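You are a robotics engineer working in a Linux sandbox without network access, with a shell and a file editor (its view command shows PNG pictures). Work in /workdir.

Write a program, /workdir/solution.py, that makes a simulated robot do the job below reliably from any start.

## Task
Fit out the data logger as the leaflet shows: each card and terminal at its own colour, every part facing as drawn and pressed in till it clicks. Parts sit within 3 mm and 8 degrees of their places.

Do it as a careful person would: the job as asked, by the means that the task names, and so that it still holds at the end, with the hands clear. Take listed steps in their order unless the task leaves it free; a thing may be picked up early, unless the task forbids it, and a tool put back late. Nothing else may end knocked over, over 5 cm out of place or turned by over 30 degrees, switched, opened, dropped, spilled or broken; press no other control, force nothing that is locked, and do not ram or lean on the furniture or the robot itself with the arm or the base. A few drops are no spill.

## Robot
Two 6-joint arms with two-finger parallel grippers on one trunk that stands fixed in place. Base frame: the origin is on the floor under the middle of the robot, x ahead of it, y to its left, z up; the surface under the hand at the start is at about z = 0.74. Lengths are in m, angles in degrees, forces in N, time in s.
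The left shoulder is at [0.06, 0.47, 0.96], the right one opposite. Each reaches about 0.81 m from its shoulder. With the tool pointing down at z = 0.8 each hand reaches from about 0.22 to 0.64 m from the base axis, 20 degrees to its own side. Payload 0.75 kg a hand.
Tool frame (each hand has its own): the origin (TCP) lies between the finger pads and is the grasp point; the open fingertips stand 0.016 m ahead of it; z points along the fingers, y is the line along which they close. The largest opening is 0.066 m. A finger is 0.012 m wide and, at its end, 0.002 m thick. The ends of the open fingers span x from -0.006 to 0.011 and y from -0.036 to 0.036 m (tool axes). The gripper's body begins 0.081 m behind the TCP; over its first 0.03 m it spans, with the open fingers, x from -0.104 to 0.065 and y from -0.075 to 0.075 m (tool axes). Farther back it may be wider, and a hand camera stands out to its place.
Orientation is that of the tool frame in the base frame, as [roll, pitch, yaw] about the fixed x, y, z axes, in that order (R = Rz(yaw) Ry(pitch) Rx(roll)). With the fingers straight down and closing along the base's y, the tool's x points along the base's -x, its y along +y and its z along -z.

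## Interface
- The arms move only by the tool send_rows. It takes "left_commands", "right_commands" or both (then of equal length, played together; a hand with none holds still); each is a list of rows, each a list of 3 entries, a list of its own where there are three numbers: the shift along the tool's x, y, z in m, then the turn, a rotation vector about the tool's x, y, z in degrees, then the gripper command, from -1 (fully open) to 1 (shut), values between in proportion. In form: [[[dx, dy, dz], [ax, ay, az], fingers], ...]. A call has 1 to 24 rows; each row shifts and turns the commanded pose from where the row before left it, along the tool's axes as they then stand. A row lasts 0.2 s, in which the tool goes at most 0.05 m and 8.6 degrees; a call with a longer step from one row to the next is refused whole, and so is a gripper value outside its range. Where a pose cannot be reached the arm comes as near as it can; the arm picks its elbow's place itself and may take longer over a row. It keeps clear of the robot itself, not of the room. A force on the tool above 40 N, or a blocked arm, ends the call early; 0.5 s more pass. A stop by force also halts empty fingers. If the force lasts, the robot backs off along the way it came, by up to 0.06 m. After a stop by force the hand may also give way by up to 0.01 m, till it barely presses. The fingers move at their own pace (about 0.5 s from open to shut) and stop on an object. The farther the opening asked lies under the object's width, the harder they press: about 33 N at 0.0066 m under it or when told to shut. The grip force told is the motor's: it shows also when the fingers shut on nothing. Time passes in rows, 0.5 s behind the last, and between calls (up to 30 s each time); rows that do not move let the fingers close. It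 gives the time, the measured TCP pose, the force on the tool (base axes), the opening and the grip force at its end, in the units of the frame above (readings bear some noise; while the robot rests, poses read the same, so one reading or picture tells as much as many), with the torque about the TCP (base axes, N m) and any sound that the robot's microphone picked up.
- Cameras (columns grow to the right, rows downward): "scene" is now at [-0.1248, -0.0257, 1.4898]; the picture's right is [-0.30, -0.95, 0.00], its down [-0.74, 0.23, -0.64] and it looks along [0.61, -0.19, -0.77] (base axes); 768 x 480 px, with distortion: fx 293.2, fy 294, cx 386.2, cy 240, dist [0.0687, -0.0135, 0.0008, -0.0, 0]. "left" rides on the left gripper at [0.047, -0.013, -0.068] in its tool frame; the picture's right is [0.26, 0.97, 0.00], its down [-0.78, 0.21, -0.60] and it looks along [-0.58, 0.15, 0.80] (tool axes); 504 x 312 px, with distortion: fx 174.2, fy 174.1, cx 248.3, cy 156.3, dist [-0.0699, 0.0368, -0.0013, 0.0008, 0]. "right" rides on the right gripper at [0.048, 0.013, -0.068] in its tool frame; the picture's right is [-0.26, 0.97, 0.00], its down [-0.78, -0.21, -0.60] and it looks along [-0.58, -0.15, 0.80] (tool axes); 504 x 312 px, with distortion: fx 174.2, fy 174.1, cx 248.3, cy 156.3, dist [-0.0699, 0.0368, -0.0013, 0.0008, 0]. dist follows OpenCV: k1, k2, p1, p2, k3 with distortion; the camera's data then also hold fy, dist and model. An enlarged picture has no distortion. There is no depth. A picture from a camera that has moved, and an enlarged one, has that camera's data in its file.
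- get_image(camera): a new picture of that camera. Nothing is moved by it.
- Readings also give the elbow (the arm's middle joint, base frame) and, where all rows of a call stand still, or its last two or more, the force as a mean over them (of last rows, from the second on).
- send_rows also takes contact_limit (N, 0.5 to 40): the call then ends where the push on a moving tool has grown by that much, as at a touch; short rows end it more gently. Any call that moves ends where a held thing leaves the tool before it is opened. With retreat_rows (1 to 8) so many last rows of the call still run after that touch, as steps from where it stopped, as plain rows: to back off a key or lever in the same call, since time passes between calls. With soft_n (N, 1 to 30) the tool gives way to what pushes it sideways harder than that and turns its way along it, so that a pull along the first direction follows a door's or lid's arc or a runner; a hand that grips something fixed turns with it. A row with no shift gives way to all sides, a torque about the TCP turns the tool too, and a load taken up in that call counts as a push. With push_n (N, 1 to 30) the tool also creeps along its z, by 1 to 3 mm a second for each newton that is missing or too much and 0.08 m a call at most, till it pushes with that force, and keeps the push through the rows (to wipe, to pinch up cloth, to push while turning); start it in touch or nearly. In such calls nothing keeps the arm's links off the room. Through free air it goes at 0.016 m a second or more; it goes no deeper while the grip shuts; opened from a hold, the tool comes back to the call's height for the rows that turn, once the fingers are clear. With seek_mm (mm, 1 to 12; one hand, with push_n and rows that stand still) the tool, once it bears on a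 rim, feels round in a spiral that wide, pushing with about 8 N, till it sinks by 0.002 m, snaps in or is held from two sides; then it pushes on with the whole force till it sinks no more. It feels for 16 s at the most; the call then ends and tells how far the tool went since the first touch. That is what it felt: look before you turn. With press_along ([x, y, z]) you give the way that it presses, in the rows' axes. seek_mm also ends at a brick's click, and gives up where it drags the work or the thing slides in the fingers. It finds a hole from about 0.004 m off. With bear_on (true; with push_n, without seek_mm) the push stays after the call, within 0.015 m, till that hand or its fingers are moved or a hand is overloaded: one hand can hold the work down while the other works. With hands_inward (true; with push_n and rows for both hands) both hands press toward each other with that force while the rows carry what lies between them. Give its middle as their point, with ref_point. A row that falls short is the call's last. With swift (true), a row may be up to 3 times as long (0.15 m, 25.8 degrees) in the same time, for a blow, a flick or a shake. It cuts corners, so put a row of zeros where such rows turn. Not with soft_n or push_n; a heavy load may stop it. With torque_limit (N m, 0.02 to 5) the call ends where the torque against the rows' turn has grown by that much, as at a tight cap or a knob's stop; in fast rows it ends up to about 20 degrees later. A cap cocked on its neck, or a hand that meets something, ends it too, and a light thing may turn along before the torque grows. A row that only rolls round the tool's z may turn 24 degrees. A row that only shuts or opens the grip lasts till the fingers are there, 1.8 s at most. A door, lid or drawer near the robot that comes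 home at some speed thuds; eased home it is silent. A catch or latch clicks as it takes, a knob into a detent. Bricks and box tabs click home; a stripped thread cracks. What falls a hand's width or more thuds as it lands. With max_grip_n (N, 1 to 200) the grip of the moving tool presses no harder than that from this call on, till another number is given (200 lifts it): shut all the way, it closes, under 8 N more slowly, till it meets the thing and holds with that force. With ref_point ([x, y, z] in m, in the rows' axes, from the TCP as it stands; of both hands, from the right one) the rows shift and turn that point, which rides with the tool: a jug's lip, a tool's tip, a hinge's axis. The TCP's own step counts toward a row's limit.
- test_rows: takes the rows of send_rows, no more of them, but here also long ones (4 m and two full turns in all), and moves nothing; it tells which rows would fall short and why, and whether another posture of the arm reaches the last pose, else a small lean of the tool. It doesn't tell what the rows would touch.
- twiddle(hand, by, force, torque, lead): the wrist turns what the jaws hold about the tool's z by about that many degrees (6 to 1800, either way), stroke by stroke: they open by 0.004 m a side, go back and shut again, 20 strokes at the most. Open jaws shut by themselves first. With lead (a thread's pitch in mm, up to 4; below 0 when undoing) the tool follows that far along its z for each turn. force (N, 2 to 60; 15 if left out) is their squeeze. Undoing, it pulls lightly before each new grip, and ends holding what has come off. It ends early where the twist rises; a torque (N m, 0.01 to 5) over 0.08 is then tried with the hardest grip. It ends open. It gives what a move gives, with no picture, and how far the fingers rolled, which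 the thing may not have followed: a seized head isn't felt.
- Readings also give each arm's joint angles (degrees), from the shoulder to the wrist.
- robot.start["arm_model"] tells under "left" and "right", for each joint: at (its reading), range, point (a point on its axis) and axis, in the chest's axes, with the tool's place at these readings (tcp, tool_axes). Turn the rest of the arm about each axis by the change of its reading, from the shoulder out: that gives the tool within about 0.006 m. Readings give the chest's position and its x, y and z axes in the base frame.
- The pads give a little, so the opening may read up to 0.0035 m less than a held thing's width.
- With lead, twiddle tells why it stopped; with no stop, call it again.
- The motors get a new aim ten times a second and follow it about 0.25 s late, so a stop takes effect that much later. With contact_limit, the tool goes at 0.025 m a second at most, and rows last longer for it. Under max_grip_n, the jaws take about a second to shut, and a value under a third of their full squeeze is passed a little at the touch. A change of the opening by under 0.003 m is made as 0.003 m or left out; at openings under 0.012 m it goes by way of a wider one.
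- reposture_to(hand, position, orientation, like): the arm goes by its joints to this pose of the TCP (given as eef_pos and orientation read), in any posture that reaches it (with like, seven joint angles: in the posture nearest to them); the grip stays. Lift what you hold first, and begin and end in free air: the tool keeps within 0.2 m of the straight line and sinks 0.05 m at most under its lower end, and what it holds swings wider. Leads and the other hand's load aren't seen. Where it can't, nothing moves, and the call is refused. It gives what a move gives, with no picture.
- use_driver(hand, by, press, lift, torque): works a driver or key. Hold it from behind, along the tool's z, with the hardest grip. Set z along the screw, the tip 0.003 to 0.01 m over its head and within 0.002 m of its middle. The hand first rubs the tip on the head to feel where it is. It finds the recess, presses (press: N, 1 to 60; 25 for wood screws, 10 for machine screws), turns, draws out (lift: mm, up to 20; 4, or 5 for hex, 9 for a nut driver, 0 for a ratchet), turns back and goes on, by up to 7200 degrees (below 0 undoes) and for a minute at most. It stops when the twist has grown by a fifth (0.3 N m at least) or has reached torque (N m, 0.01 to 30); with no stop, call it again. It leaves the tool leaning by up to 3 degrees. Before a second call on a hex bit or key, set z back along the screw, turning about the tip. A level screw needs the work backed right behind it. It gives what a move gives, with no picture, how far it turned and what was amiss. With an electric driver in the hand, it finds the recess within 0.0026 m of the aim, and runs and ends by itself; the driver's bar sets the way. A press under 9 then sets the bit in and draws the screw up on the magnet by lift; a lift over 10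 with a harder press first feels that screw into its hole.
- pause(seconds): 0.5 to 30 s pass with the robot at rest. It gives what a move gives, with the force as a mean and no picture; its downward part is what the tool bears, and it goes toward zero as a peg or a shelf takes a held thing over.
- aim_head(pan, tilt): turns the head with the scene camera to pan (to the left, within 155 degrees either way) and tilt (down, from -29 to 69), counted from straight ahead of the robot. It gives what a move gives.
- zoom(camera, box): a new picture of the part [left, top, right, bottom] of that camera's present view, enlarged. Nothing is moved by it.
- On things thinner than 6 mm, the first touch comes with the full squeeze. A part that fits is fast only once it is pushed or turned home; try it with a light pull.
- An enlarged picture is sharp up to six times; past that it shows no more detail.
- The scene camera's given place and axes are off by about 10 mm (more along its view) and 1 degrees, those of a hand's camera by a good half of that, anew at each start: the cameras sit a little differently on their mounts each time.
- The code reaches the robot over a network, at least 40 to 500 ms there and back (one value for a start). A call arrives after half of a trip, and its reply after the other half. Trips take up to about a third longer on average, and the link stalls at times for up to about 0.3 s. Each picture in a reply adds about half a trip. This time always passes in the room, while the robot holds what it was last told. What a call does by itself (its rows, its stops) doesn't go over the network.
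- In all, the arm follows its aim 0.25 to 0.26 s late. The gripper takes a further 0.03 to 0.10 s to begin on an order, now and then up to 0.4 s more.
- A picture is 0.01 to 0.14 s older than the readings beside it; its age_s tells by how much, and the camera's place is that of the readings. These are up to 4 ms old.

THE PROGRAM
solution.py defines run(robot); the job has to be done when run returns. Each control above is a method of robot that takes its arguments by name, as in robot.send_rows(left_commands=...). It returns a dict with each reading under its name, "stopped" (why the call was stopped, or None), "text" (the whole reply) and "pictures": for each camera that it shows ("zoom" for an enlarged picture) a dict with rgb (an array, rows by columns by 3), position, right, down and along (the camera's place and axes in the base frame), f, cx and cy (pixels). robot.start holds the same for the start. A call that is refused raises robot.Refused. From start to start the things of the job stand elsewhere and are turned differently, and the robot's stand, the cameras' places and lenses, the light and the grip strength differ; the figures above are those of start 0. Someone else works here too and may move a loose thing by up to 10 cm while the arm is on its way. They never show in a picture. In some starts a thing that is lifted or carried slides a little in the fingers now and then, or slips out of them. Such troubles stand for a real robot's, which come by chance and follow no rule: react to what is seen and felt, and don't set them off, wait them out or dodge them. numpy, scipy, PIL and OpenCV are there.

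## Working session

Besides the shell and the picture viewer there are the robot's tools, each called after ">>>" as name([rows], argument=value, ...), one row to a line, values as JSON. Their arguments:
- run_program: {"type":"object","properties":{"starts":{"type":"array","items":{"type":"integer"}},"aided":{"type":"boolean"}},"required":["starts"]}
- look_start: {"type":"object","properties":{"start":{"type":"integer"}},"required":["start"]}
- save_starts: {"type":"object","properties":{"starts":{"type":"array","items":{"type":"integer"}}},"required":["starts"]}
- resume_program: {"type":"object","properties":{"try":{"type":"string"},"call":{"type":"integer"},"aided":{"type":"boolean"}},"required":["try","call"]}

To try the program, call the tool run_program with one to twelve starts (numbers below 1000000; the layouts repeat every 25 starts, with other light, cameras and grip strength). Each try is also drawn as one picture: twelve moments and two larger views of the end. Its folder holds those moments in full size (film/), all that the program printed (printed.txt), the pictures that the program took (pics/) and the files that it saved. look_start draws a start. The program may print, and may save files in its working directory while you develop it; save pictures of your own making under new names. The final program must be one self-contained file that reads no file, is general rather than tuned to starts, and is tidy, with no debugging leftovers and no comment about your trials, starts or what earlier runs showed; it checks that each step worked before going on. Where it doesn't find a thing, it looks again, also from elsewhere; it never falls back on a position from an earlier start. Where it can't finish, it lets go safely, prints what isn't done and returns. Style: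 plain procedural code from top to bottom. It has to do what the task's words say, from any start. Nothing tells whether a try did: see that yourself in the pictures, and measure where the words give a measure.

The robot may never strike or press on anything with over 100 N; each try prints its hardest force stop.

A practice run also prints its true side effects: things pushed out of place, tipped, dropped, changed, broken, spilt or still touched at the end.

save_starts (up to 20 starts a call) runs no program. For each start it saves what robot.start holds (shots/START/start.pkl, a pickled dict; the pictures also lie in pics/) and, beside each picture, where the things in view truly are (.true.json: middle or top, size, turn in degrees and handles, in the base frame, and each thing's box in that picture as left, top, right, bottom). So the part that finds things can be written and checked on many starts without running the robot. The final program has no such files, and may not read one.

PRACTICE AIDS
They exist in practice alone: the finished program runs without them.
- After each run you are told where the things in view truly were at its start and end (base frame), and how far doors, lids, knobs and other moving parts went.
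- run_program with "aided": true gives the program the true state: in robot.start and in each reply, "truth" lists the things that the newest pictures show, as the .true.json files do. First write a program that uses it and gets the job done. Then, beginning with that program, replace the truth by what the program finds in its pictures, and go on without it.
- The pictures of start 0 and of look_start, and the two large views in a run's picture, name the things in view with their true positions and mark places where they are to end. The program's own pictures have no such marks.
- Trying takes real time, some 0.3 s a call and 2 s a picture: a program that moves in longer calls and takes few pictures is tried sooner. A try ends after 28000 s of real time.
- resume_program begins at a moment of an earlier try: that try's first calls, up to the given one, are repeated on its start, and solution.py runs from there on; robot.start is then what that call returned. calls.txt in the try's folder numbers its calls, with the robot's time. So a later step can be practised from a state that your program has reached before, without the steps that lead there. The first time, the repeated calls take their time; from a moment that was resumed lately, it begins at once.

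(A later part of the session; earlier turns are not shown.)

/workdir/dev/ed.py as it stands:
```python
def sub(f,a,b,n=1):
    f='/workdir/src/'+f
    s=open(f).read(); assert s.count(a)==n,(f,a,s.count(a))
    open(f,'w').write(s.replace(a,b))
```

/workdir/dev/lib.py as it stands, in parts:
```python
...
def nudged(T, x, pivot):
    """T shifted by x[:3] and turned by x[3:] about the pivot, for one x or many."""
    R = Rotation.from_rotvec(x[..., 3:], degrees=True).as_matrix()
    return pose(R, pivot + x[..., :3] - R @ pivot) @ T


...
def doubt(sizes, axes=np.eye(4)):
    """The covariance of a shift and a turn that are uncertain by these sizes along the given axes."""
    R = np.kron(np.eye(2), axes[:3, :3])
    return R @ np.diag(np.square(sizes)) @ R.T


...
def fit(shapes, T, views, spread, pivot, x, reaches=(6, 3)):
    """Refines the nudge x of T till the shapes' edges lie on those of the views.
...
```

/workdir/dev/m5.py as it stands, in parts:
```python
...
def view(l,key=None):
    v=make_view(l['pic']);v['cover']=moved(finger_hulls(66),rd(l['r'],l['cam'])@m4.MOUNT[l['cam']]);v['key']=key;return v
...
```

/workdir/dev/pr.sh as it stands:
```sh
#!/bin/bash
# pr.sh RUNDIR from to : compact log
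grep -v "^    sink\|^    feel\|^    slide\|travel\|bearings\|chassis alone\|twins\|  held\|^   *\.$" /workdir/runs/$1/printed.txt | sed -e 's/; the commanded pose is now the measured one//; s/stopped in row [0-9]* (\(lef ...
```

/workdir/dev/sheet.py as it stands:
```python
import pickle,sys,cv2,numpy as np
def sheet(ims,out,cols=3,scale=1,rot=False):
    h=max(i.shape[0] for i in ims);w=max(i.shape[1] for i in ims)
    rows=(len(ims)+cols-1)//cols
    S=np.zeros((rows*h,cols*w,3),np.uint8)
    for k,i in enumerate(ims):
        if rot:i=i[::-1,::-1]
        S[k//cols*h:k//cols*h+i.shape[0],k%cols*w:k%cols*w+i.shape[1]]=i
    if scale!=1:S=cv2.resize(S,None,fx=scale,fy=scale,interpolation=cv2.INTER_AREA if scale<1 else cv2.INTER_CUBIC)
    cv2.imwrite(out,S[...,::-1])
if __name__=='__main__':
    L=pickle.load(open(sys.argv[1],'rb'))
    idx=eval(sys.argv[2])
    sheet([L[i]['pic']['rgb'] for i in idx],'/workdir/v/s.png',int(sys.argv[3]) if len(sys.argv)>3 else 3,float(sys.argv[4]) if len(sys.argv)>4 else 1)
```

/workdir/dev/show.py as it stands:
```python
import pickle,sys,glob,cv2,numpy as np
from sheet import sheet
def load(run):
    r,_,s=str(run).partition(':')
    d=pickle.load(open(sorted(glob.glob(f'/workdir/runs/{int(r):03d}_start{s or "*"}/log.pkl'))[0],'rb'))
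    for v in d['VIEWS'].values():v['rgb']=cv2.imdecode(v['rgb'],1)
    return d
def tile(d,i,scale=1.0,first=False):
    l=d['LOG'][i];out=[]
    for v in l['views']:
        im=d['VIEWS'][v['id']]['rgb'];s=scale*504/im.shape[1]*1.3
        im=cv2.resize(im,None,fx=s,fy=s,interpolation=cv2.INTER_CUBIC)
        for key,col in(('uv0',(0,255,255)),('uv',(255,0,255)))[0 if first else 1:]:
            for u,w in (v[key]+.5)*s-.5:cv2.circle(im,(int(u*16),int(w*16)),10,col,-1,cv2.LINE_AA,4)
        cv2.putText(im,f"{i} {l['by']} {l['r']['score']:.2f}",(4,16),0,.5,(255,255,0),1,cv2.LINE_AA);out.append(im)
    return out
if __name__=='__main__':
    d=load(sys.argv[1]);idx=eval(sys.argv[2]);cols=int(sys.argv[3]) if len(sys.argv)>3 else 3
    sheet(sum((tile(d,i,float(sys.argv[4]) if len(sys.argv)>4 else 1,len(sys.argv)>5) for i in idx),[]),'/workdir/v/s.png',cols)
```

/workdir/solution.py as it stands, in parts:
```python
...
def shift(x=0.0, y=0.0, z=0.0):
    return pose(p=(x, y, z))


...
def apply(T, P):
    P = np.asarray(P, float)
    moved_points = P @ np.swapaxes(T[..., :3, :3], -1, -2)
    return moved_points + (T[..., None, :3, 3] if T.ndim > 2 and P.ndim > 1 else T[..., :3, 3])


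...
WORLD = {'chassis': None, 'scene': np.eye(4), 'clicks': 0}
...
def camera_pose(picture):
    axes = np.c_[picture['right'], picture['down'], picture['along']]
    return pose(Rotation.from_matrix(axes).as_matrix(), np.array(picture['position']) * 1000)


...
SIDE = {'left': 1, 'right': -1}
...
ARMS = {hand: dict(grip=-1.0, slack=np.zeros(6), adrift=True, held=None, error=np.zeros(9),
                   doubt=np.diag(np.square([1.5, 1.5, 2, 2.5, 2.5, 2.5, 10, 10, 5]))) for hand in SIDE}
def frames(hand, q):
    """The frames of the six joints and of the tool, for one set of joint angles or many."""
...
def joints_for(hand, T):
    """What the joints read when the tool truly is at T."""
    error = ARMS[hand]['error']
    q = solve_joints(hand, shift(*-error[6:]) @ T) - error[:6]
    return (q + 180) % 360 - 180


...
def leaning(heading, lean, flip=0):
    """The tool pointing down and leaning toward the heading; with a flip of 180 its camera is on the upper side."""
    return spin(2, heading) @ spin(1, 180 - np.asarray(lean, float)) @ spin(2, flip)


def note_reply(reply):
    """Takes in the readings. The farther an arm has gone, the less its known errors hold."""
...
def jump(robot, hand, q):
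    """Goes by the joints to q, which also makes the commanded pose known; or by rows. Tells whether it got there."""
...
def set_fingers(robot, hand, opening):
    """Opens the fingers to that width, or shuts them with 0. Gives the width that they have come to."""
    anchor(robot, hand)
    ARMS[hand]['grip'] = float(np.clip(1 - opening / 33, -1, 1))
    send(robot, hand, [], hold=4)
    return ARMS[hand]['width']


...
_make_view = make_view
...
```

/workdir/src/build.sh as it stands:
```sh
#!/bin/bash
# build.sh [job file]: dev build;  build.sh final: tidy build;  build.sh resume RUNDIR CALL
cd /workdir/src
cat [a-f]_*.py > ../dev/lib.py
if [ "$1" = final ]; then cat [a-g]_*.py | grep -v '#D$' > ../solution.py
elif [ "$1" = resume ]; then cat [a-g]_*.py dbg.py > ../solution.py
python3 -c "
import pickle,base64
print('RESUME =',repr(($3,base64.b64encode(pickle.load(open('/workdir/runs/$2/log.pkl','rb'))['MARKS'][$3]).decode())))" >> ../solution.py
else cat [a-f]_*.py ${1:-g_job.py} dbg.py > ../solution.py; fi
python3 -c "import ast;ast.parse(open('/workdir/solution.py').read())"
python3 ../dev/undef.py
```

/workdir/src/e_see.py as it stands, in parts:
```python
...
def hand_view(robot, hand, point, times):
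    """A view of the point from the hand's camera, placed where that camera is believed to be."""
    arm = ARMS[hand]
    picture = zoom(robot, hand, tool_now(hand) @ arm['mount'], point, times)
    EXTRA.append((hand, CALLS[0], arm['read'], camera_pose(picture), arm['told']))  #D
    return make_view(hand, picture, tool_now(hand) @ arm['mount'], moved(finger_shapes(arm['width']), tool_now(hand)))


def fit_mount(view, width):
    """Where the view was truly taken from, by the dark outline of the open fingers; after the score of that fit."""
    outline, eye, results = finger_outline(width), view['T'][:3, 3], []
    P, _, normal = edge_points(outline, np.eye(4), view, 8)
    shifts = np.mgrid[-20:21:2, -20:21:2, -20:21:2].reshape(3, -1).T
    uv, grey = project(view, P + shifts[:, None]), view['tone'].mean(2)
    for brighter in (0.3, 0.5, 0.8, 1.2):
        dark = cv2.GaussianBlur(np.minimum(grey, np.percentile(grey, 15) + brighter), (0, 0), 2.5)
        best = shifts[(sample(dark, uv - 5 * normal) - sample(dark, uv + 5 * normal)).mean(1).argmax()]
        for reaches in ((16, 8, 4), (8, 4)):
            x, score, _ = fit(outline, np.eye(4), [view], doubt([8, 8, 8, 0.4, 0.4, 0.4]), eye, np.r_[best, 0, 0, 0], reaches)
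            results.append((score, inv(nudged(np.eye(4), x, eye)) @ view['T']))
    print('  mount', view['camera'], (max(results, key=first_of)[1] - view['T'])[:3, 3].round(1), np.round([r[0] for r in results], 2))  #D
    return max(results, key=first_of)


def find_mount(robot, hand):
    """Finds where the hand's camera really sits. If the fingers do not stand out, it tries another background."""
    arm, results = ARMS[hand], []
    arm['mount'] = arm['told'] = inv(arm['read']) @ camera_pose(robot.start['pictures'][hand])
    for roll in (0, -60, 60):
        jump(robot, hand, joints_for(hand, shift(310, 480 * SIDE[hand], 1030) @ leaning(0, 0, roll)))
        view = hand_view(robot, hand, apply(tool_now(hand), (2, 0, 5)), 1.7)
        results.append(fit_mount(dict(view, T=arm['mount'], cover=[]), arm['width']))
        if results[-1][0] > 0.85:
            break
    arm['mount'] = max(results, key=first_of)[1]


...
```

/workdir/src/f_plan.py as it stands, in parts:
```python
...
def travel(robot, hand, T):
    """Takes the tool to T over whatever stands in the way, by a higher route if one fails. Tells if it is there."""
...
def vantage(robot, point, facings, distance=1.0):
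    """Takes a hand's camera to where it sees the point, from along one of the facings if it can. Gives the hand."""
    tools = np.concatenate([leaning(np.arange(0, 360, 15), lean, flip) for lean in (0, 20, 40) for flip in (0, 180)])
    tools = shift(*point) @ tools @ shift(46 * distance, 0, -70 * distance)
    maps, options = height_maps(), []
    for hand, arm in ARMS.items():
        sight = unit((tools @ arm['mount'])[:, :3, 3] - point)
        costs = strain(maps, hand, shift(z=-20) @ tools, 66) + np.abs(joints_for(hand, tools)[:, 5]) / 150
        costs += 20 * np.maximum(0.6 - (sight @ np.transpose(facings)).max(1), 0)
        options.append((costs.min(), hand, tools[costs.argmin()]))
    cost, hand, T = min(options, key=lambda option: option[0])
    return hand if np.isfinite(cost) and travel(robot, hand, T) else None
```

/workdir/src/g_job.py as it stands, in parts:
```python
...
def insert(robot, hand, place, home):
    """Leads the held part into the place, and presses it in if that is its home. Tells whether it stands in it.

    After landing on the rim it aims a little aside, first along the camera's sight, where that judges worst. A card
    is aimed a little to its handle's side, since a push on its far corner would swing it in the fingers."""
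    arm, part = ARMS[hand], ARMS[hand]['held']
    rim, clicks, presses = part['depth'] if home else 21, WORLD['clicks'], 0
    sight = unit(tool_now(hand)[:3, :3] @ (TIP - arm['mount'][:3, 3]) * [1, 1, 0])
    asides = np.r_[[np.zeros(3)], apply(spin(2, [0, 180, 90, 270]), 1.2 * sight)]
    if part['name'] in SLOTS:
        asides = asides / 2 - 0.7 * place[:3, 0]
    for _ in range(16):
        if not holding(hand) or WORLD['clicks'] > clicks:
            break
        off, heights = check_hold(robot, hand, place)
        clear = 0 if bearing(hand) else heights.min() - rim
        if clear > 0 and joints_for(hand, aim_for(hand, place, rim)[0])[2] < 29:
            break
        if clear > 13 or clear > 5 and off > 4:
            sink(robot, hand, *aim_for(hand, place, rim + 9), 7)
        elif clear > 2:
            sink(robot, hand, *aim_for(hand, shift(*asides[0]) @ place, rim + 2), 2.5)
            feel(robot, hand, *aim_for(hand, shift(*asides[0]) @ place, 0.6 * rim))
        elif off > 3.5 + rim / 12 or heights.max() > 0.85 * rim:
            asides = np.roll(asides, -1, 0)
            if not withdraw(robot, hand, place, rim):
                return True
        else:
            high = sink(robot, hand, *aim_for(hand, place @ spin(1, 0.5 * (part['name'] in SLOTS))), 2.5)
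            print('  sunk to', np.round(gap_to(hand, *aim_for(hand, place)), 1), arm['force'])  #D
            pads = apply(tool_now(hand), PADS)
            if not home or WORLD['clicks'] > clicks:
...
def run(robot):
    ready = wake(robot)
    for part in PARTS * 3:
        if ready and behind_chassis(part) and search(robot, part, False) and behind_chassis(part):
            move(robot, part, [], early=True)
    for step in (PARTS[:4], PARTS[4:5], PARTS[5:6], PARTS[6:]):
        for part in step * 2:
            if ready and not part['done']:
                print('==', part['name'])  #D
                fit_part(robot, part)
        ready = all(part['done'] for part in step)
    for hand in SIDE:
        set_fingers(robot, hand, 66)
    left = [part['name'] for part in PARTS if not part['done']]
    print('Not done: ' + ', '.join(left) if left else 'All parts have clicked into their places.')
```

```bash
cd /workdir/src; PYTHONPATH=../dev python3 - <<'E'
from ed import sub
sub('e_see.py',"    arm['mount'] = arm['told'] = inv(arm['read']) @ camera_pose(robot.start['pictures'][hand])\n","")
sub('e_see.py',"camera_pose(picture), arm['told']))","camera_pose(picture), arm['mount']))")
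sub('g_job.py',"""        arm['told'] = inv(arm['read']) @ camera_pose(robot.start['pictures'][hand])
    for hand, s in SIDE.items():
        for heading in (0, -60, 60):
            jump(robot, hand, joints_for(hand, shift(310, 480 * s, 1030) @ leaning(0, 0, heading)))
            if find_mount(robot, hand):
                break
""","""        arm['mount'] = inv(arm['read']) @ camera_pose(robot.start['pictures'][hand])
    for hand in SIDE:
        find_mount(robot, hand)
""")
E
./build.sh; cd ..; cat > dev/mt2.py <<'E'
import sys,pickle,cv2,glob,numpy as np
sys.path.insert(0,'/workdir/dev');sys.path.insert(0,'/workdir')
from show import load
import solution as S
for run in ['029:13','029:12','029:14','028:2','028:5']:
    d=load(run)
    for i in (0,1):
        v=d['VIEWS'][i];hand=v['camera']
        told=[e for e in d['EXTRA'] if e[0]==hand][0][4]
        print(run,end='');S.fit_mount(S._make_view(hand,v,told),v['width'])
for f in sorted(glob.glob('/workdir/shots/*/start.pkl')):
    st=pickle.load(open(f,'rb'));S.note_reply(st)
    for hand,arm in S.ARMS.items():
        p=st['pictures'][hand];told=np.linalg.inv(arm['read'])@S.camera_pose(p)
        K=np.array([[p['f'],0,p['cx']],[0,p['fy'],p['cy']],[0,0,1]])
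        Q=S.apply(np.linalg.inv(told),(2,0,5));f2=p['f']*1.7
        K2=np.array([[f2,0,252-f2*Q[0]/Q[2]],[0,f2,156-f2*Q[1]/Q[2]],[0,0,1]])
        m=cv2.initUndistortRectifyMap(K,p['dist'],None,K2,(504,312),cv2.CV_32FC1)
        rgb=cv2.remap(p['rgb'],*m,cv2.INTER_CUBIC,borderMode=cv2.BORDER_REPLICATE)
        print(f.split('/')[-2],end='');S.fit_mount(S._make_view(hand,dict(rgb=rgb,f=f2,cx=K2[0,2],cy=K2[1,2]),told),arm['width'])
E
time python3 dev/mt2.py
```

```text
unused globals ['make_card', 'make_terminal']
029:13  mount left [-0.9 -5.2 -4.2] [0.74 0.74 0.74 0.74 0.9  0.9  0.9  0.9 ]
029:13  mount right [-3.4 -4.8  3.3] [0.9 0.9 0.9 0.9 0.9 0.9 0.9 0.9]
029:12  mount left [-0.8 -3.3 -1.1] [0.77 0.77 0.91 0.91 0.91 0.91 0.91 0.91]
029:12  mount right [ 1.7  5.8 -5.3] [0.91 0.76 0.91 0.91 0.91 0.91 0.91 0.91]
029:14  mount left [ 7.4 -1.4 -8.9] [0.92 0.69 0.92 0.68 0.92 0.92 0.92 0.92]
029:14  mount right [-7.6  1.7  0.6] [0.74 0.75 0.89 0.89 0.89 0.89 0.89 0.89]
028:2  mount left [-7.2 -4.4 -6.4] [0.78 0.51 0.9  0.9  0.9  0.9  0.9  0.9 ]
028:2  mount right [10.6 -2.1 -7.6] [0.87 0.87 0.87 0.87 0.87 0.87 0.87 0.87]
028:5  mount left [ 8.   4.4 -6.7] [0.63 0.53 0.89 0.89 0.89 0.89 0.89 0.89]
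028:5  mount right [-3.6 -5.3  0.6] [0.67 0.67 0.91 0.91 0.91 0.91 0.91 0.91]
0  mount left [  3.7  -5.6 -10.5] [0.91 0.72 0.91 0.91 0.91 0.91 0.91 0.91]
0  mount right [ 0.7 -8.3  9.4] [0.86 0.85 0.86 0.85 0.86 0.85 0.86 0.85]
1  mount left [ 1.2 -1.4  0.4] [0.78 0.78 0.78 0.78 0.78 0.78 0.78 0.78]
1  mount right [-0.7 -4.4  3.2] [0.83 0.83 0.83 0.83 0.83 0.83 0.83 0.83]
10  mount left [ 5.8 -0.2 -8.5] [0.71 0.7  0.81 0.71 0.81 0.81 0.81 0.81]
10  mount right [-6.1 -0.6  6.7] [0.86 0.86 0.86 0.86 0.86 0.86 0.86 0.86]
100  mount left [ 6.7 -2.2  0.3] [0.71 0.68 0.71 0.68 0.71 0.71 0.71 0.71]
100  mount right [10.2  1.  -3.1] [0.7  0.7  0.69 0.7  0.69 0.7  0.69 0.7 ]
101  mount left [  9.   -2.1 -20.5] [0.68 0.68 0.68 0.68 0.75 0.75 0.75 0.75]
101  mount right [-3.5  8.4  5.8] [0.71 0.71 0.71 0.71 0.71 0.71 0.71 0.71]
102  mount left [ 4.2 -1.9  3.1] [0.65 0.64 0.88 0.88 0.88 0.88 0.88 0.88]
102  mount right [-16.2  -0.3   7. ] [0.8 0.8 0.8 0.8 0.8 0.8 0.8 0.8]
103  mount left [-10.5   1.5   5.1] [0.88 0.88 0.88 0.88 0.88 0.88 0.88 0.88]
103  mount right [-4.6  1.9  5.6] [0.85 0.85 0.85 0.85 0.85 0.85 0.85 0.85]
104  mount left [-9.5  5.5  2.5] [0.78 0.78 0.78 0.78 0.78 0.78 0.78 0.78]
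104  mount right [-0.3  5.5 -3. ] [0.73 0.57 0.73 0.73 0.73 0.73 0.73 0.73]
105  mount left [ 3.4  7.7 -6.1] [0.86 0.86 0.86 0.86 0.86 0.86 0.86 0.86]
105  mount right [-14.3   2.9   7.7] [0.59 0.59 0.59 0.59 0.75 0.75 0.75 0.75]
106  mount left [  1.1  -7.7 -12.6] [0.78 0.7  0.78 0.7  0.77 0.77 0.77 0.77]
106  mount right [ 4.8  2.5 -3.8] [0.82 0.82 0.82 0.82 0.82 0.82 0.82 0.82]
107  mount left [-0.6 -0.3 -1.2] [0.7  0.69 0.9  0.9  0.9  0.9  0.9  0.9 ]
107  mount right [ 1.4 -0.6 -1.9] [0.83 0.83 0.83 0.83 0.83 0.83 0.83 0.83]
108  mount left [-0.2 -2.2  3.1] [0.61 0.61 0.75 0.75 0.75 0.75 0.75 0.75]
108  mount right [ 8.5  1.5 -5.8] [0.73 0.74 0.73 0.74 0.73 0.74 0.73 0.73]
109  mount left [-1.7 -1.1  6.6] [0.54 0.54 0.62 0.63 0.62 0.63 0.62 0.62]
109  mount right [-7.5 -8.1  2.5] [0.84 0.84 0.84 0.84 0.84 0.84 0.84 0.84]
11  mount left [-0.9  0.6  1.2] [0.79 0.79 0.79 0.79 0.79 0.79 0.79 0.79]
11  mount right [-4.9 -1.5  2.3] [0.81 0.81 0.81 0.81 0.81 0.81 0.81 0.81]
110  mount left [ 4.9  4.1 -2.9] [0.84 0.84 0.84 0.84 0.84 0.84 0.84 0.84]
110  mount right [-3.9  2.7  3.4] [0.84 0.84 0.84 0.84 0.84 0.84 0.84 0.84]
111  mount left [ 3.3 -1.5 -8.3] [0.58 0.57 0.79 0.79 0.79 0.79 0.79 0.79]
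111  mount right [ 3.7  5.6 -7.1] [0.84 0.84 0.84 0.84 0.84 0.84 0.84 0.84]
112  mount left [ 5.1 -1.  -2.3] [0.59 0.6  0.71 0.7  0.71 0.7  0.71 0.7 ]
112  mount right [ 4.8  0.6 -2.3] [0.76 0.76 0.76 0.76 0.76 0.76 0.76 0.76]
113  mount left [ 4.6 -3.7  0.8] [0.65 0.65 0.65 0.65 0.78 0.78 0.78 0.78]
113  mount right [ 4.   0.4 -4.1] [0.78 0.78 0.78 0.78 0.78 0.78 0.78 0.78]
114  mount left [-7.5  3.5  7.9] [0.85 0.85 0.85 0.85 0.85 0.85 0.85 0.85]
114  mount right [-1.  -4.   0.1] [0.82 0.82 0.82 0.82 0.82 0.82 0.82 0.82]
115  mount left [ 3.8 -2.2  4. ] [0.59 0.59 0.74 0.74 0.74 0.74 0.74 0.74]
115  mount right [ 6.4 -1.2 -3.6] [0.63 0.63 0.78 0.77 0.78 0.77 0.78 0.77]
116  mount left [-5.9 -1.   8.3] [0.77 0.77 0.77 0.77 0.77 0.77 0.77 0.77]
116  mount right [0.8 0.3 5.2] [0.79 0.79 0.79 0.79 0.79 0.79 0.79 0.79]
117  mount left [-2.4  6.9  7.5] [0.76 0.76 0.76 0.76 0.76 0.76 0.76 0.76]
117  mount right [-12.3  -3.7   7.3] [0.85 0.85 0.85 0.85 0.85 0.85 0.85 0.85]
118  mount left [ 4.4 -6.1 -2.1] [0.74 0.71 0.74 0.7  0.74 0.69 0.74 0.74]
118  mount right [1. 1. 2.] [0.77 0.77 0.77 0.77 0.77 0.77 0.77 0.77]
13  mount left [-1.2 -5.1 -3.2] [0.68 0.68 0.81 0.82 0.81 0.82 0.82 0.81]
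13  mount right [-3.5 -4.8  3.7] [0.83 0.83 0.83 0.83 0.83 0.83 0.83 0.83]
2  mount left [-7.5 -4.4 -5.6] [0.74 0.73 0.84 0.84 0.84 0.84 0.84 0.84]
2  mount right [10.2 -2.1 -7. ] [0.75 0.75 0.75 0.75 0.75 0.75 0.75 0.75]
3  mount left [-2.4  2.3  4.3] [0.69 0.68 0.81 0.81 0.81 0.81 0.81 0.81]
3  mount right [-5.4 -0.9  1.3] [0.86 0.86 0.86 0.86 0.86 0.86 0.86 0.86]
4  mount left [1.5 5.4 0.5] [0.61 0.62 0.82 0.82 0.82 0.82 0.82 0.82]
4  mount right [ 0.2 -0.4  1.6] [0.79 0.79 0.79 0.79 0.79 0.79 0.79 0.79]
5  mount left [ 7.8  4.4 -6.2] [0.57 0.58 0.71 0.71 0.71 0.71 0.71 0.71]
5  mount right [-3.8 -5.2  0.9] [0.83 0.83 0.83 0.83 0.83 0.83 0.83 0.83]
6  mount left [ 0.  -2.5 -5.6] [0.83 0.73 0.83 0.73 0.83 0.82 0.83 0.83]
6  mount right [-2.7  1.8  2.5] [0.81 0.8  0.81 0.8  0.81 0.8  0.81 0.8 ]
7  mount left [2.2 0.1 1.5] [0.62 0.64 0.83 0.83 0.83 0.83 0.83 0.83]
7  mount right [ 1.6 -0.4  2.5] [0.85 0.85 0.85 0.85 0.85 0.85 0.85 0.85]
8  mount left [ 0.5 -4.5 -2.2] [0.67 0.67 0.67 0.67 0.82 0.82 0.82 0.82]
8  mount right [-3.9 -0.8 -2.9] [0.67 0.67 0.81 0.81 0.81 0.81 0.81 0.81]
9  mount left [ 1.4  1.  -0.1] [0.67 0.68 0.67 0.68 0.8  0.8  0.8  0.8 ]
9  mount right [ 4.  -4.2 -0.6] [0.81 0.81 0.81 0.81 0.81 0.81 0.81 0.81]
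real	0m12.124s
user	0m12.554s
sys	0m0.649s
```

```bash
cd /workdir/src; PYTHONPATH=../dev python3 - <<'E'
from ed import sub
sub('e_see.py',"""    for brighter in (0.3, 0.5, 0.8, 1.2):""","""    for brighter in (0.5, 0.8, 1.2):""")
sub('e_see.py',"""        for reaches in ((16, 8, 4), (8, 4)):
            x, score, _ = fit(outline, np.eye(4), [view], doubt([8, 8, 8, 0.4, 0.4, 0.4]), eye, np.r_[best, 0, 0, 0], reaches)
            results.append((score, inv(nudged(np.eye(4), x, eye)) @ view['T']))
""","""        x, score, _ = fit(outline, np.eye(4), [view], doubt([8] * 3 + [0.4] * 3), eye, np.r_[best, 0, 0, 0], (16, 8, 4))
        results.append((score, inv(nudged(np.eye(4), x, eye)) @ view['T']))
""")
E
cd ..; dev/pr.sh 029_start17 | sed -n '/== two way/,$p' | head -120
```

```text
== two way terminal
-- call 721 cpu 96
 [258] [259] scores two way terminal [0.81]
 found two way terminal 0.81 [327.2 -89.9 746.5] [87. -55. 89.] False 0.0
 [262] [263] [264] [265] [266] seen [0. 0. 0. 0. 0. 0.] [0. 0. 0. 0. 0.] 0.0
-- call 729 cpu 97
 [267] [268] scores two way terminal [0.81]
 found two way terminal 0.81 [327.3 -89.9 746.3] [87. -54. 89.] False 0.0
 [271] [272] [273] [274] [275] seen [0. 0. 0. 0. 0. 0.] [0. 0. 0. 0. 0.] 0.0
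-- call 737 cpu 98
 [276] [277] scores two way terminal [0.81]
 found two way terminal 0.81 [327.2 -89.9 746.6] [87. -54. 89.] False 0.0
 [281] scores two way terminal [0.8]
 found two way terminal 0.8 [326. -89.2 746.4] [92. -56. 88.] False 0.0
 [284] [285] [286] [287] [288] seen [0. 0. 0. 0. 0. 0.] [0. 0. 0. 0. 0.] 0.0
-- call 752 cpu 100
 [289] [290] scores two way terminal [0.78]
 found two way terminal 0.78 [327.2 -89.9 746.5] [86. -54. 89.] False 0.0
 [294] scores two way terminal [0.79]
 found two way terminal 0.79 [326. -88.2 746.5] [92. -56. 88.] False 0.0
 [297] [298] [299] [300] [301] seen [0. 0. 0. 0. 0. 0.] [0. 0. 0. 0. 0.] 0.0
-- call 767 cpu 102
 [302] [303] scores two way terminal [0.78]
 found two way terminal 0.78 [327.3 -89.9 746.3] [86. -54. 89.] False 0.0
 [307] scores two way terminal [0.78]
 found two way terminal 0.78 [326.3 -87.3 746.4] [91. -56. 88.] False 0.0
 [310] [311] [312] [313] [314] seen [0. 0. 0. 0. 0. 0.] [0. 0. 0. 0. 0.] 0.0
-- call 782 cpu 104
 [315] [316] scores two way terminal [0.78]
 found two way terminal 0.78 [327.1 -89.9 746.7] [86. -54. 89.] False 0.0
 [320] scores two way terminal [0.8]
 found two way terminal 0.8 [326.1 -88.1 746.4] [92. -55. 88.] False 0.0
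 [323] [324] [325] [326] [327] seen [0. 0. 0. 0. 0. 0.] [0. 0. 0. 0. 0.] 0.0
-- call 797 cpu 105
 [328] [329] scores two way terminal [0.78]
 found two way terminal 0.78 [327.1 -89.9 746.7] [86. -54. 89.] False 0.0
 [333] scores two way terminal [0.79]
 found two way terminal 0.79 [326. -87.7 746.4] [92. -56. 88.] False 0.0
 [336] [337] [338] [339] [340] seen [0. 0. 0. 0. 0. 0.] [0. 0. 0. 0. 0.] 0.0
-- call 812 cpu 107
 [341] [342] scores two way terminal [0.78]
 found two way terminal 0.78 [327.3 -89.9 746.4] [86. -54. 89.] False 0.0
 [346] scores two way terminal [0.78]
 found two way terminal 0.78 [326. -88.1 746.3] [92. -55. 88.] False 0.0
 [349] [350] [351] [352] [353] seen [0. 0. 0. 0. 0. 0.] [0. 0. 0. 0. 0.] 0.0
-- call 827 cpu 109
 [354] [355] scores two way terminal [0.78]
 found two way terminal 0.78 [327.1 -89.9 746.6] [86. -54. 89.] False 0.0
 [359] scores two way terminal [0.79]
 found two way terminal 0.79 [326.2 -88.6 746.7] [92. -56. 88.] False 0.0
 [362] [363] [364] [365] [366] seen [0. 0. 0. 0. 0. 0.] [0. 0. 0. 0. 0.] 0.0
-- call 842 cpu 110
 [367] [368] scores two way terminal [0.78]
 found two way terminal 0.78 [327.3 -89.9 746.3] [86. -54. 89.] False 0.0
 [372] scores two way terminal [0.79]
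 found two way terminal 0.79 [325.8 -87.5 746.5] [92. -55. 88.] False 0.0
 [375] [376] [377] [378] [379] seen [0. 0. 0. 0. 0. 0.] [0. 0. 0. 0. 0.] 0.0
== three way terminal
-- call 857 cpu 112
 [380] [381] scores three way terminal [0.76]
 found three way terminal 0.76 [387.2 -46.1 746.5] [-14. -88. -14.] False 39.5
 plan three way terminal 7.9 0.8 (0, 0) [340. 150. 740.]
 left tips [0. 0. 14.] closing [0. 1. 0.] along [0.62 -0.2 -0.76] [-0. -0.74 -0.67] x up -0.65
 [385] [386] [387] [388] [389] seen [-5. 2.2 1.4 -0.9 -0.9 -0.8] [0.54 0.56 0.8 0.46 0.29] 0.74
 [390] sink [5.4 19.7] [5.3 -0.8 19.7] [1.3 0.6 0.7] [-1. 2.8 2.4] [0. -0.2 -0.8 -0.3 -0.1 0.2]
 at grip [0.3 0. -1.1] [1.7 0.4 1.]
 gripped 21.4 of 22.5
 glid 30 [-0.1 -0.9 31.7] [-0.4 0.2 0.] 76.0
 misfit [2.3 30.5] [-0.8 -0.4 -0.3]
 down [1.9 6.3] [0.3 0. 6.1]
 glid 35 [1.7 -0.7 38.] [0. -0.2 -0.2] 126.0
-- call 914 cpu 117
 [399] [400] scores three way terminal [0.73]
 found three way terminal 0.73 [334.2 144.6 751.8] [0. -0. 90.] False 36.8
 plan three way terminal 1.1 0.4 (0, 0) home
 left tips [0. 0. 14.] closing [0. 1. 0.] along [0. 0.5 -0.86] [0.5 0.01 -0.87] x up -0.5
 [403] [404] [405] [406] [407] seen [-8.7 0.8 1.8 -6.7 2.5 -0.2] [0.57 0.66 0.68 0.44 0.4] 0.68
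 [408] sink [4.4 14.3] [4. -1.7 14.3] [0.9 -1.3 0.5] [-1.4 0.7 2.6] [-0.2 -0.1 -0.8 0.1 0.4 -0.3]
 at grip [0.4 -1.3 -2.5] [1.1 0.7 0.3]
 gripped 21.8 of 22.5
 glid 30 [0.9 -1.4 30.9] [-0.3 -0. -0.] 74.0
 misfit [1.9 32.7] [0.5 -0.2 1.2]
 misfit [2.2 15.] [0.8 1.2 0.4]
 misfit [0.7 6.9] [1. 1.2 0.1]
 slid 5.1 of 3.8 effort 0 [2.7 -4.4 -3.6] [-0.3 -0.7]
 glid 10 [-0.1 -0.6 11.7] [-0.2 -0. -0.2] 54.0
 misfit [2. 23.6] [0.4 0.7 0.1]
 misfit [2.9 14.] [1.3 1.6 0.7]
 misfit [2.3 7.9] [0.9 1. 0.6]
 slid 2.9 of 2.1 effort 0 [3.3 -5. -3.9] [-0.2 -0.6]
 glid 10 [-0.4 0.3 8.8] [-0.1 0.1 0.2] 53.0
 misfit [2.8 21.5] [0.2 0.4 0.7]
 misfit [0.3 16.8] [1. 1.2 0.4]
 misfit [1.3 2.4] [1.5 1.6 0.8]
 sunk to [0.9 1.8] [-6.6 5.1 10.8]
 heard snap
 slid -1.0 of -9.8 effort 10.7 [-2. 3. 10.8] [-0.2 0.4]
 glid 35 [-1. 0.5 33.8] [-0.1 0.1 -0.2] 54.0
== four way terminal
-- call 1049 cpu 128
 [443] jig moved [1.1 -1.2 0. 0. 0. 0.1] 0.58
 [444] scores four way terminal [0.65]
 found four way terminal 0.65 [445.7 -235.2 754.3] [60. -75. 60.] False 0.0
 [447] [448] [449] [450] [451] seen [-1.6 2.1 2.6 -0.9 0.7 -0.6] [0.63 0.71 0.45 0.48 0.4] 0.71
 plan four way terminal 8.1 1.4 (0, 0) [340. -150. 740.]
 right tips [0. 0. 14.] closing [0. 1. 0.] along [0.13 0.66 -0.74] [0. 0.74 -0.67] x up -0.67
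 [454] [455] [456] [457] [458] seen [0. -0.4 -0.1 -0.2 -1.2 0.4] [0.56 0.52 0.44 0.23 0.28] 0.46
 [459] sink [2.1 11.4] [-0.3 -2. 11.4] [-0.5 0.7 -0.5] [-0.8 -0.8 2.3] [-0. -0.2 -0.1 0.2 -0. -0.2]
 at grip [-0.4 -0.3 0.2] [-0.2 -0.2 -0.4]
 gripped 28.9 of 30.0
 glid 30 [3.5 -0.7 32.9] [0.2 -0.8 0.] 121.0
 misfit [3.6 31.3] [0.5 -0.7 0.]
 down [1.8 -1.4] [-2.2 -1.8 6.6]
 glid 35 [3.2 1.4 37.9] [0.4 -0.5 0.2] 130.0
-- call 1103 cpu 134
 [465] [466] scores four way terminal [0.73]
 found four way terminal 0.73 [340.2 -148. 751.9] [-1. -0. -92.] False 49.3
 plan four way terminal 0.8 0.2 (0, 0) home
 right tips [0. 0. 14.] closing [0. 1. 0.] along [-0.01 -0.41 -0.91] [0.41 0.01 -0.91] x up -0.42
 [469] [470] [471] [472] [473] seen [-1. 0.5 0. 0. 0.3 0.3] [0.64 0.62 0.58 0.47 0.38] 0.52
```

```bash
cd /workdir; grep -n "" runs/029_start17/printed.txt | sed -n '/== two way/,+14p' | cut -c1-200; python3 dev/show.py 029:17 "[261,262,283,284]" 2
```

```text
786:== two way terminal
787:-- call 721 cpu 96
788: [258] [259]  scores two way terminal [0.81]
789:    twins [  0.  -18.2   0.  -18.2]
790:  found two way terminal 0.81 [327.2 -89.9 746.5] [ 87. -55.  89.] False 0.0
791:  travel left [ 63.  40.  83.   6.  40. -21.] lift [0. 0. 0. 0.] short 0.0
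792: [262] [263] [264] [265] [266]  seen [0. 0. 0. 0. 0. 0.] [0. 0. 0. 0. 0.] 0.0
793:  travel left [ -1. -20. 116.  -2.  87.  -4.] lift [0. 0. 0. 0.] short 0.0
794:-- call 729 cpu 97
795: [267] [268]  scores two way terminal [0.81]
796:    twins [  0.  -27.3   0.  -27.4]
797:  found two way terminal 0.81 [327.3 -89.9 746.3] [ 87. -54.  89.] False 0.0
798:  travel left [ 63.  40.  83.   6.  40. -21.] lift [0. 0. 0. 0.] short 0.0
799: [271] [272] [273] [274] [275]  seen [0. 0. 0. 0. 0. 0.] [0. 0. 0. 0. 0.] 0.0
800:  travel left [ -1. -20. 116.  -2.  87.  -4.] lift [0. 0. 0. 0.] short 0.0
1252:== two way terminal
1253:-- call 1158 cpu 139
1254: [486] [487]  scores two way terminal [0.78]
1255:    twins [   0.  -166.6    0.  -165.9]
1256:  found two way terminal 0.78 [327.2 -89.9 746.4] [ 86. -54.  89.] False 0.0
1257:  travel left [ 63.  40.  85.   4.  37. -20.] lift [0. 0. 0. 0.] short 0.0
1258: [490] [491] [492] [493] [494]  seen [-1.8 -4.1  6.2  0.3  3.   0.7] [0.59 0.52 0.41 0.39 0.45] 0.47
1259:    twins [   0.  -178.4  -18.4 -194.7]
1260: [495]  travel left [ -1. -20. 118.  -4.  84.  -3.] lift [0. 0. 0. 0.] short 0.0
1261:  plan two way terminal 7.7 1.4 (0, 0) [320.   0. 740.]
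1262:    right tips [ 0.  0. 14.] closing [0. 1. 0.] along [-0.33  0.58 -0.74] [-0.37  0.64 -0.67] x up -0.67
1263:  travel right [  39.   34.  106.   56.   50. -117.] lift [0. 0. 0. 0.] short 0.0
1264: [496]  seen [-1.3  1.1  3.4  1.4 -1.6  0.5] [0.67] 0.59
1265:    twins [  30.5 -205.6  -18.4 -209.3]
1266: [497]    sink [ 1.6 13.5] [ 1.6 -0.  13.5] [-1.3  1.  -0.2] [-3.6 -3.   2.3] [ 0.  -0.2 -0.6  0.5 -0.1 -0.5]
```

View /workdir/v/s.png

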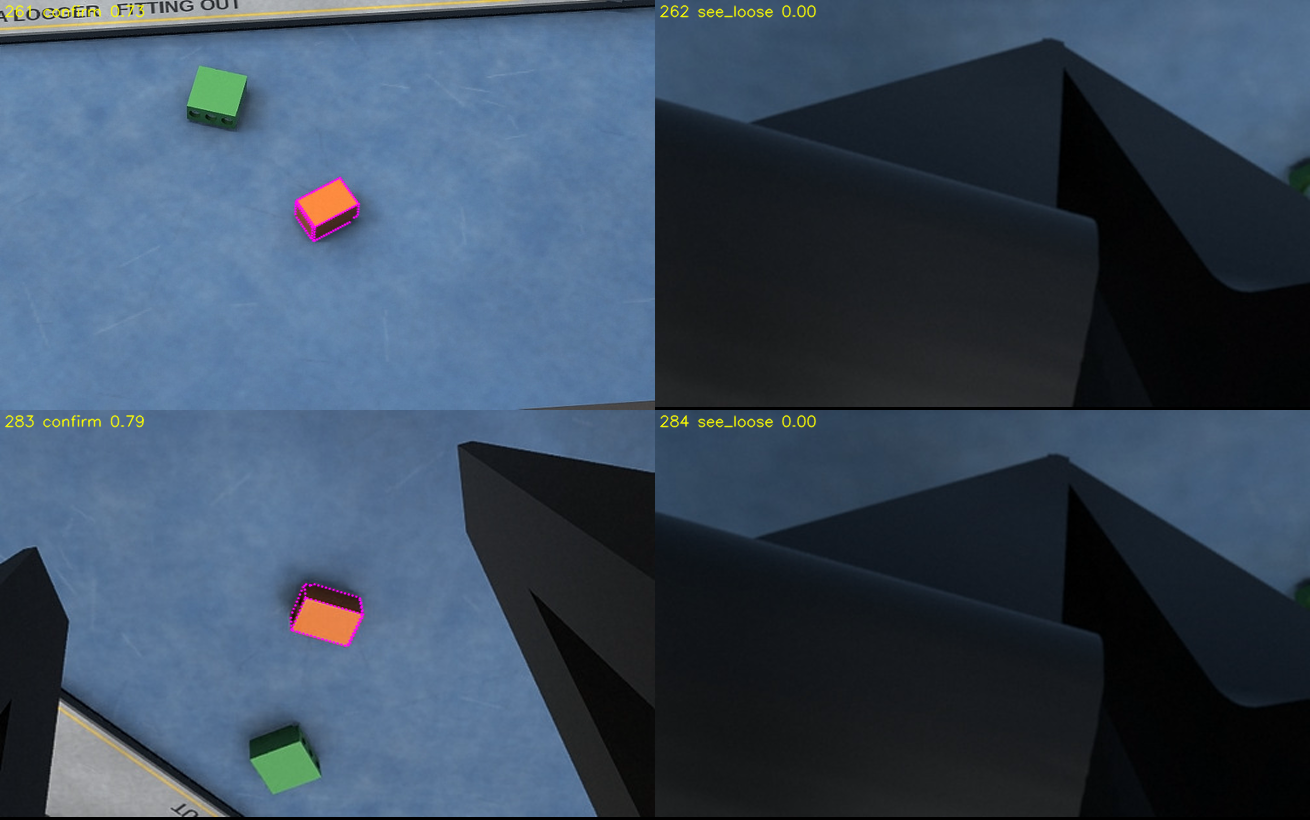

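```bash
cd /workdir/src; PYTHONPATH=../dev python3 - <<'E'
from ed import sub
sub('f_plan.py',"""    return hand if np.isfinite(cost) and travel(robot, hand, T) else None""","""    set_fingers(robot, hand, 66)
    return hand if np.isfinite(cost) and travel(robot, hand, T) else None""")
sub('g_job.py',"""    rim, clicks, presses = part['depth'] if home else 21, WORLD['clicks'], 0
""","""    rim, inner = (part['depth'], 0.6 * part['depth']) if home else (19, 3)
    clicks, presses = WORLD['clicks'], 0
""")
sub('g_job.py',"place, 0.6 * rim))","place, inner))")
sub('g_job.py',"heights.max() > 0.85 * rim:","heights.max() > inner + rim / 4:")
E
cd ..; cat > dev/jf.py <<'E'
import sys,pickle,glob,numpy as np
sys.path.insert(0,'/workdir')
import solution as S
np.set_printoptions(precision=2,suppress=True,linewidth=200)
def data(pat):
    R=[]
    for f in sorted(glob.glob(f'/workdir/runs/{pat}/log.pkl')):
        J=pickle.load(open(f,'rb')).get('JOINTS',[])
        for a,b in zip(J,J[1:]):
            if b[1]=='steer' and b[2]=='sink' and a[0]==b[0] and b[3]==a[3]+1 and b[7][2]<3.5 and a[7][2]<3.5:
                F=S.frames(b[0],b[6])
                R.append(dict(f=f.split('/')[-2],hand=b[0],call=b[3],c0=a[5],c1=b[5],q0=a[6],q1=b[6],F=b[7],
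                   l1=np.linalg.norm((F[4]-F[0])[:2,3]),l2=np.linalg.norm((F[4]-F[2])[:2,3]),lt=np.linalg.norm((F[6]-F[2])[:2,3])))
    return R
if __name__=='__main__':
    R=data(sys.argv[1]);print(len(R))
    for f in sorted({r['f'] for r in R}):
      for hand in('left','right'):
        Q=[r for r in R if r['f']==f and r['hand']==hand]
        dq=np.array([r['q1']-r['q0'] for r in Q]);lead=np.array([r['c1']-r['q1'] for r in Q])
        s=f'{f} {hand:5s} n={len(Q):3d}'
        for j in (1,2):
            for name,m in(('+',dq[:,j]>0.15),('-',dq[:,j]<-0.15),('0',abs(dq[:,j])<0.04)):
                s+=f' | j{j}{name} '+(str(np.percentile(lead[m,j],[10,50,90])) if m.sum()>3 else '')
        print(s)
E
python3 dev/jf.py "029_*"
```

```text
2376
029_start12 left  n=181 | j1+ [-0.7  -0.36 -0.18] | j1-  | j10 [-0.65 -0.3  -0.21] | j2+ [-0.91 -0.71 -0.38] | j2- [-0.89 -0.51 -0.17] | j20 [-0.71 -0.51 -0.4 ]
029_start12 right n=141 | j1+ [-0.61 -0.35 -0.2 ] | j1-  | j10 [-0.67 -0.44 -0.21] | j2+ [-0.91 -0.49 -0.2 ] | j2- [-0.96 -0.48 -0.24] | j20 [-0.61 -0.33 -0.21]
029_start13 left  n=368 | j1+ [-0.68 -0.4  -0.2 ] | j1-  | j10 [-0.71 -0.5  -0.3 ] | j2+ [-0.85 -0.57 -0.25] | j2- [-1.01 -0.48 -0.06] | j20 [-0.75 -0.49 -0.27]
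029_start13 right n= 32 | j1+ [-0.91 -0.5  -0.22] | j1-  | j10 [-0.58 -0.47 -0.2 ] | j2+  | j2- [-0.76 -0.2   0.2 ] | j20 [-1.07 -0.7  -0.52]
029_start14 left  n=206 | j1+ [-0.61 -0.35 -0.15] | j1-  | j10 [-0.86 -0.41 -0.21] | j2+ [-1.2  -0.53 -0.03] | j2- [-0.91 -0.55 -0.12] | j20 [-0.96 -0.48 -0.17]
029_start14 right n=124 | j1+ [-0.55 -0.32 -0.11] | j1-  | j10 [-0.58 -0.31 -0.15] | j2+ [-0.82 -0.71 -0.37] | j2- [-0.92 -0.47 -0.23] | j20 [-0.65 -0.37 -0.14]
029_start15 left  n=199 | j1+ [-0.66 -0.4  -0.21] | j1-  | j10 [-0.7  -0.47 -0.23] | j2+ [-0.63 -0.44 -0.04] | j2- [-0.86 -0.42 -0.06] | j20 [-0.55 -0.4  -0.16]
029_start15 right n=126 | j1+ [-0.65 -0.39 -0.24] | j1-  | j10 [-0.63 -0.41 -0.22] | j2+ [-0.93 -0.59 -0.15] | j2- [-0.77 -0.56 -0.33] | j20 [-0.59 -0.41 -0.26]
029_start16 left  n=182 | j1+ [-0.64 -0.35 -0.16] | j1-  | j10 [-0.74 -0.44 -0.25] | j2+ [-0.67 -0.2   0.32] | j2- [-0.66 -0.52 -0.17] | j20 [-0.69 -0.46 -0.23]
029_start16 right n=163 | j1+ [-0.52 -0.36 -0.2 ] | j1-  | j10 [-0.62 -0.36 -0.24] | j2+ [-0.87 -0.53 -0.23] | j2- [-0.78 -0.51 -0.21] | j20 [-0.6  -0.33 -0.16]
029_start17 left  n=258 | j1+ [-0.6  -0.34 -0.14] | j1-  | j10 [-0.66 -0.4  -0.19] | j2+ [-0.96 -0.33  0.11] | j2- [-1.06 -0.64 -0.26] | j20 [-0.78 -0.51 -0.06]
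029_start17 right n=118 | j1+ [-0.54 -0.29 -0.1 ] | j1-  | j10 [-0.64 -0.36 -0.21] | j2+ [-0.9  -0.63 -0.17] | j2- [-1.04 -0.35 -0.06] | j20 [-0.54 -0.28 -0.06]
029_start18 left  n=153 | j1+ [-0.62 -0.34 -0.11] | j1-  | j10 [-0.74 -0.37 -0.16] | j2+ [-0.76 -0.07  0.7 ] | j2- [-0.79 -0.48 -0.01] | j20 [-0.78 -0.39 -0.13]
029_start18 right n=125 | j1+ [-0.69 -0.36 -0.16] | j1-  | j10 [-0.71 -0.46 -0.24] | j2+ [-0.82 -0.3  -0.13] | j2- [-0.98 -0.51  0.03] | j20 [-0.83 -0.34 -0.16]
```

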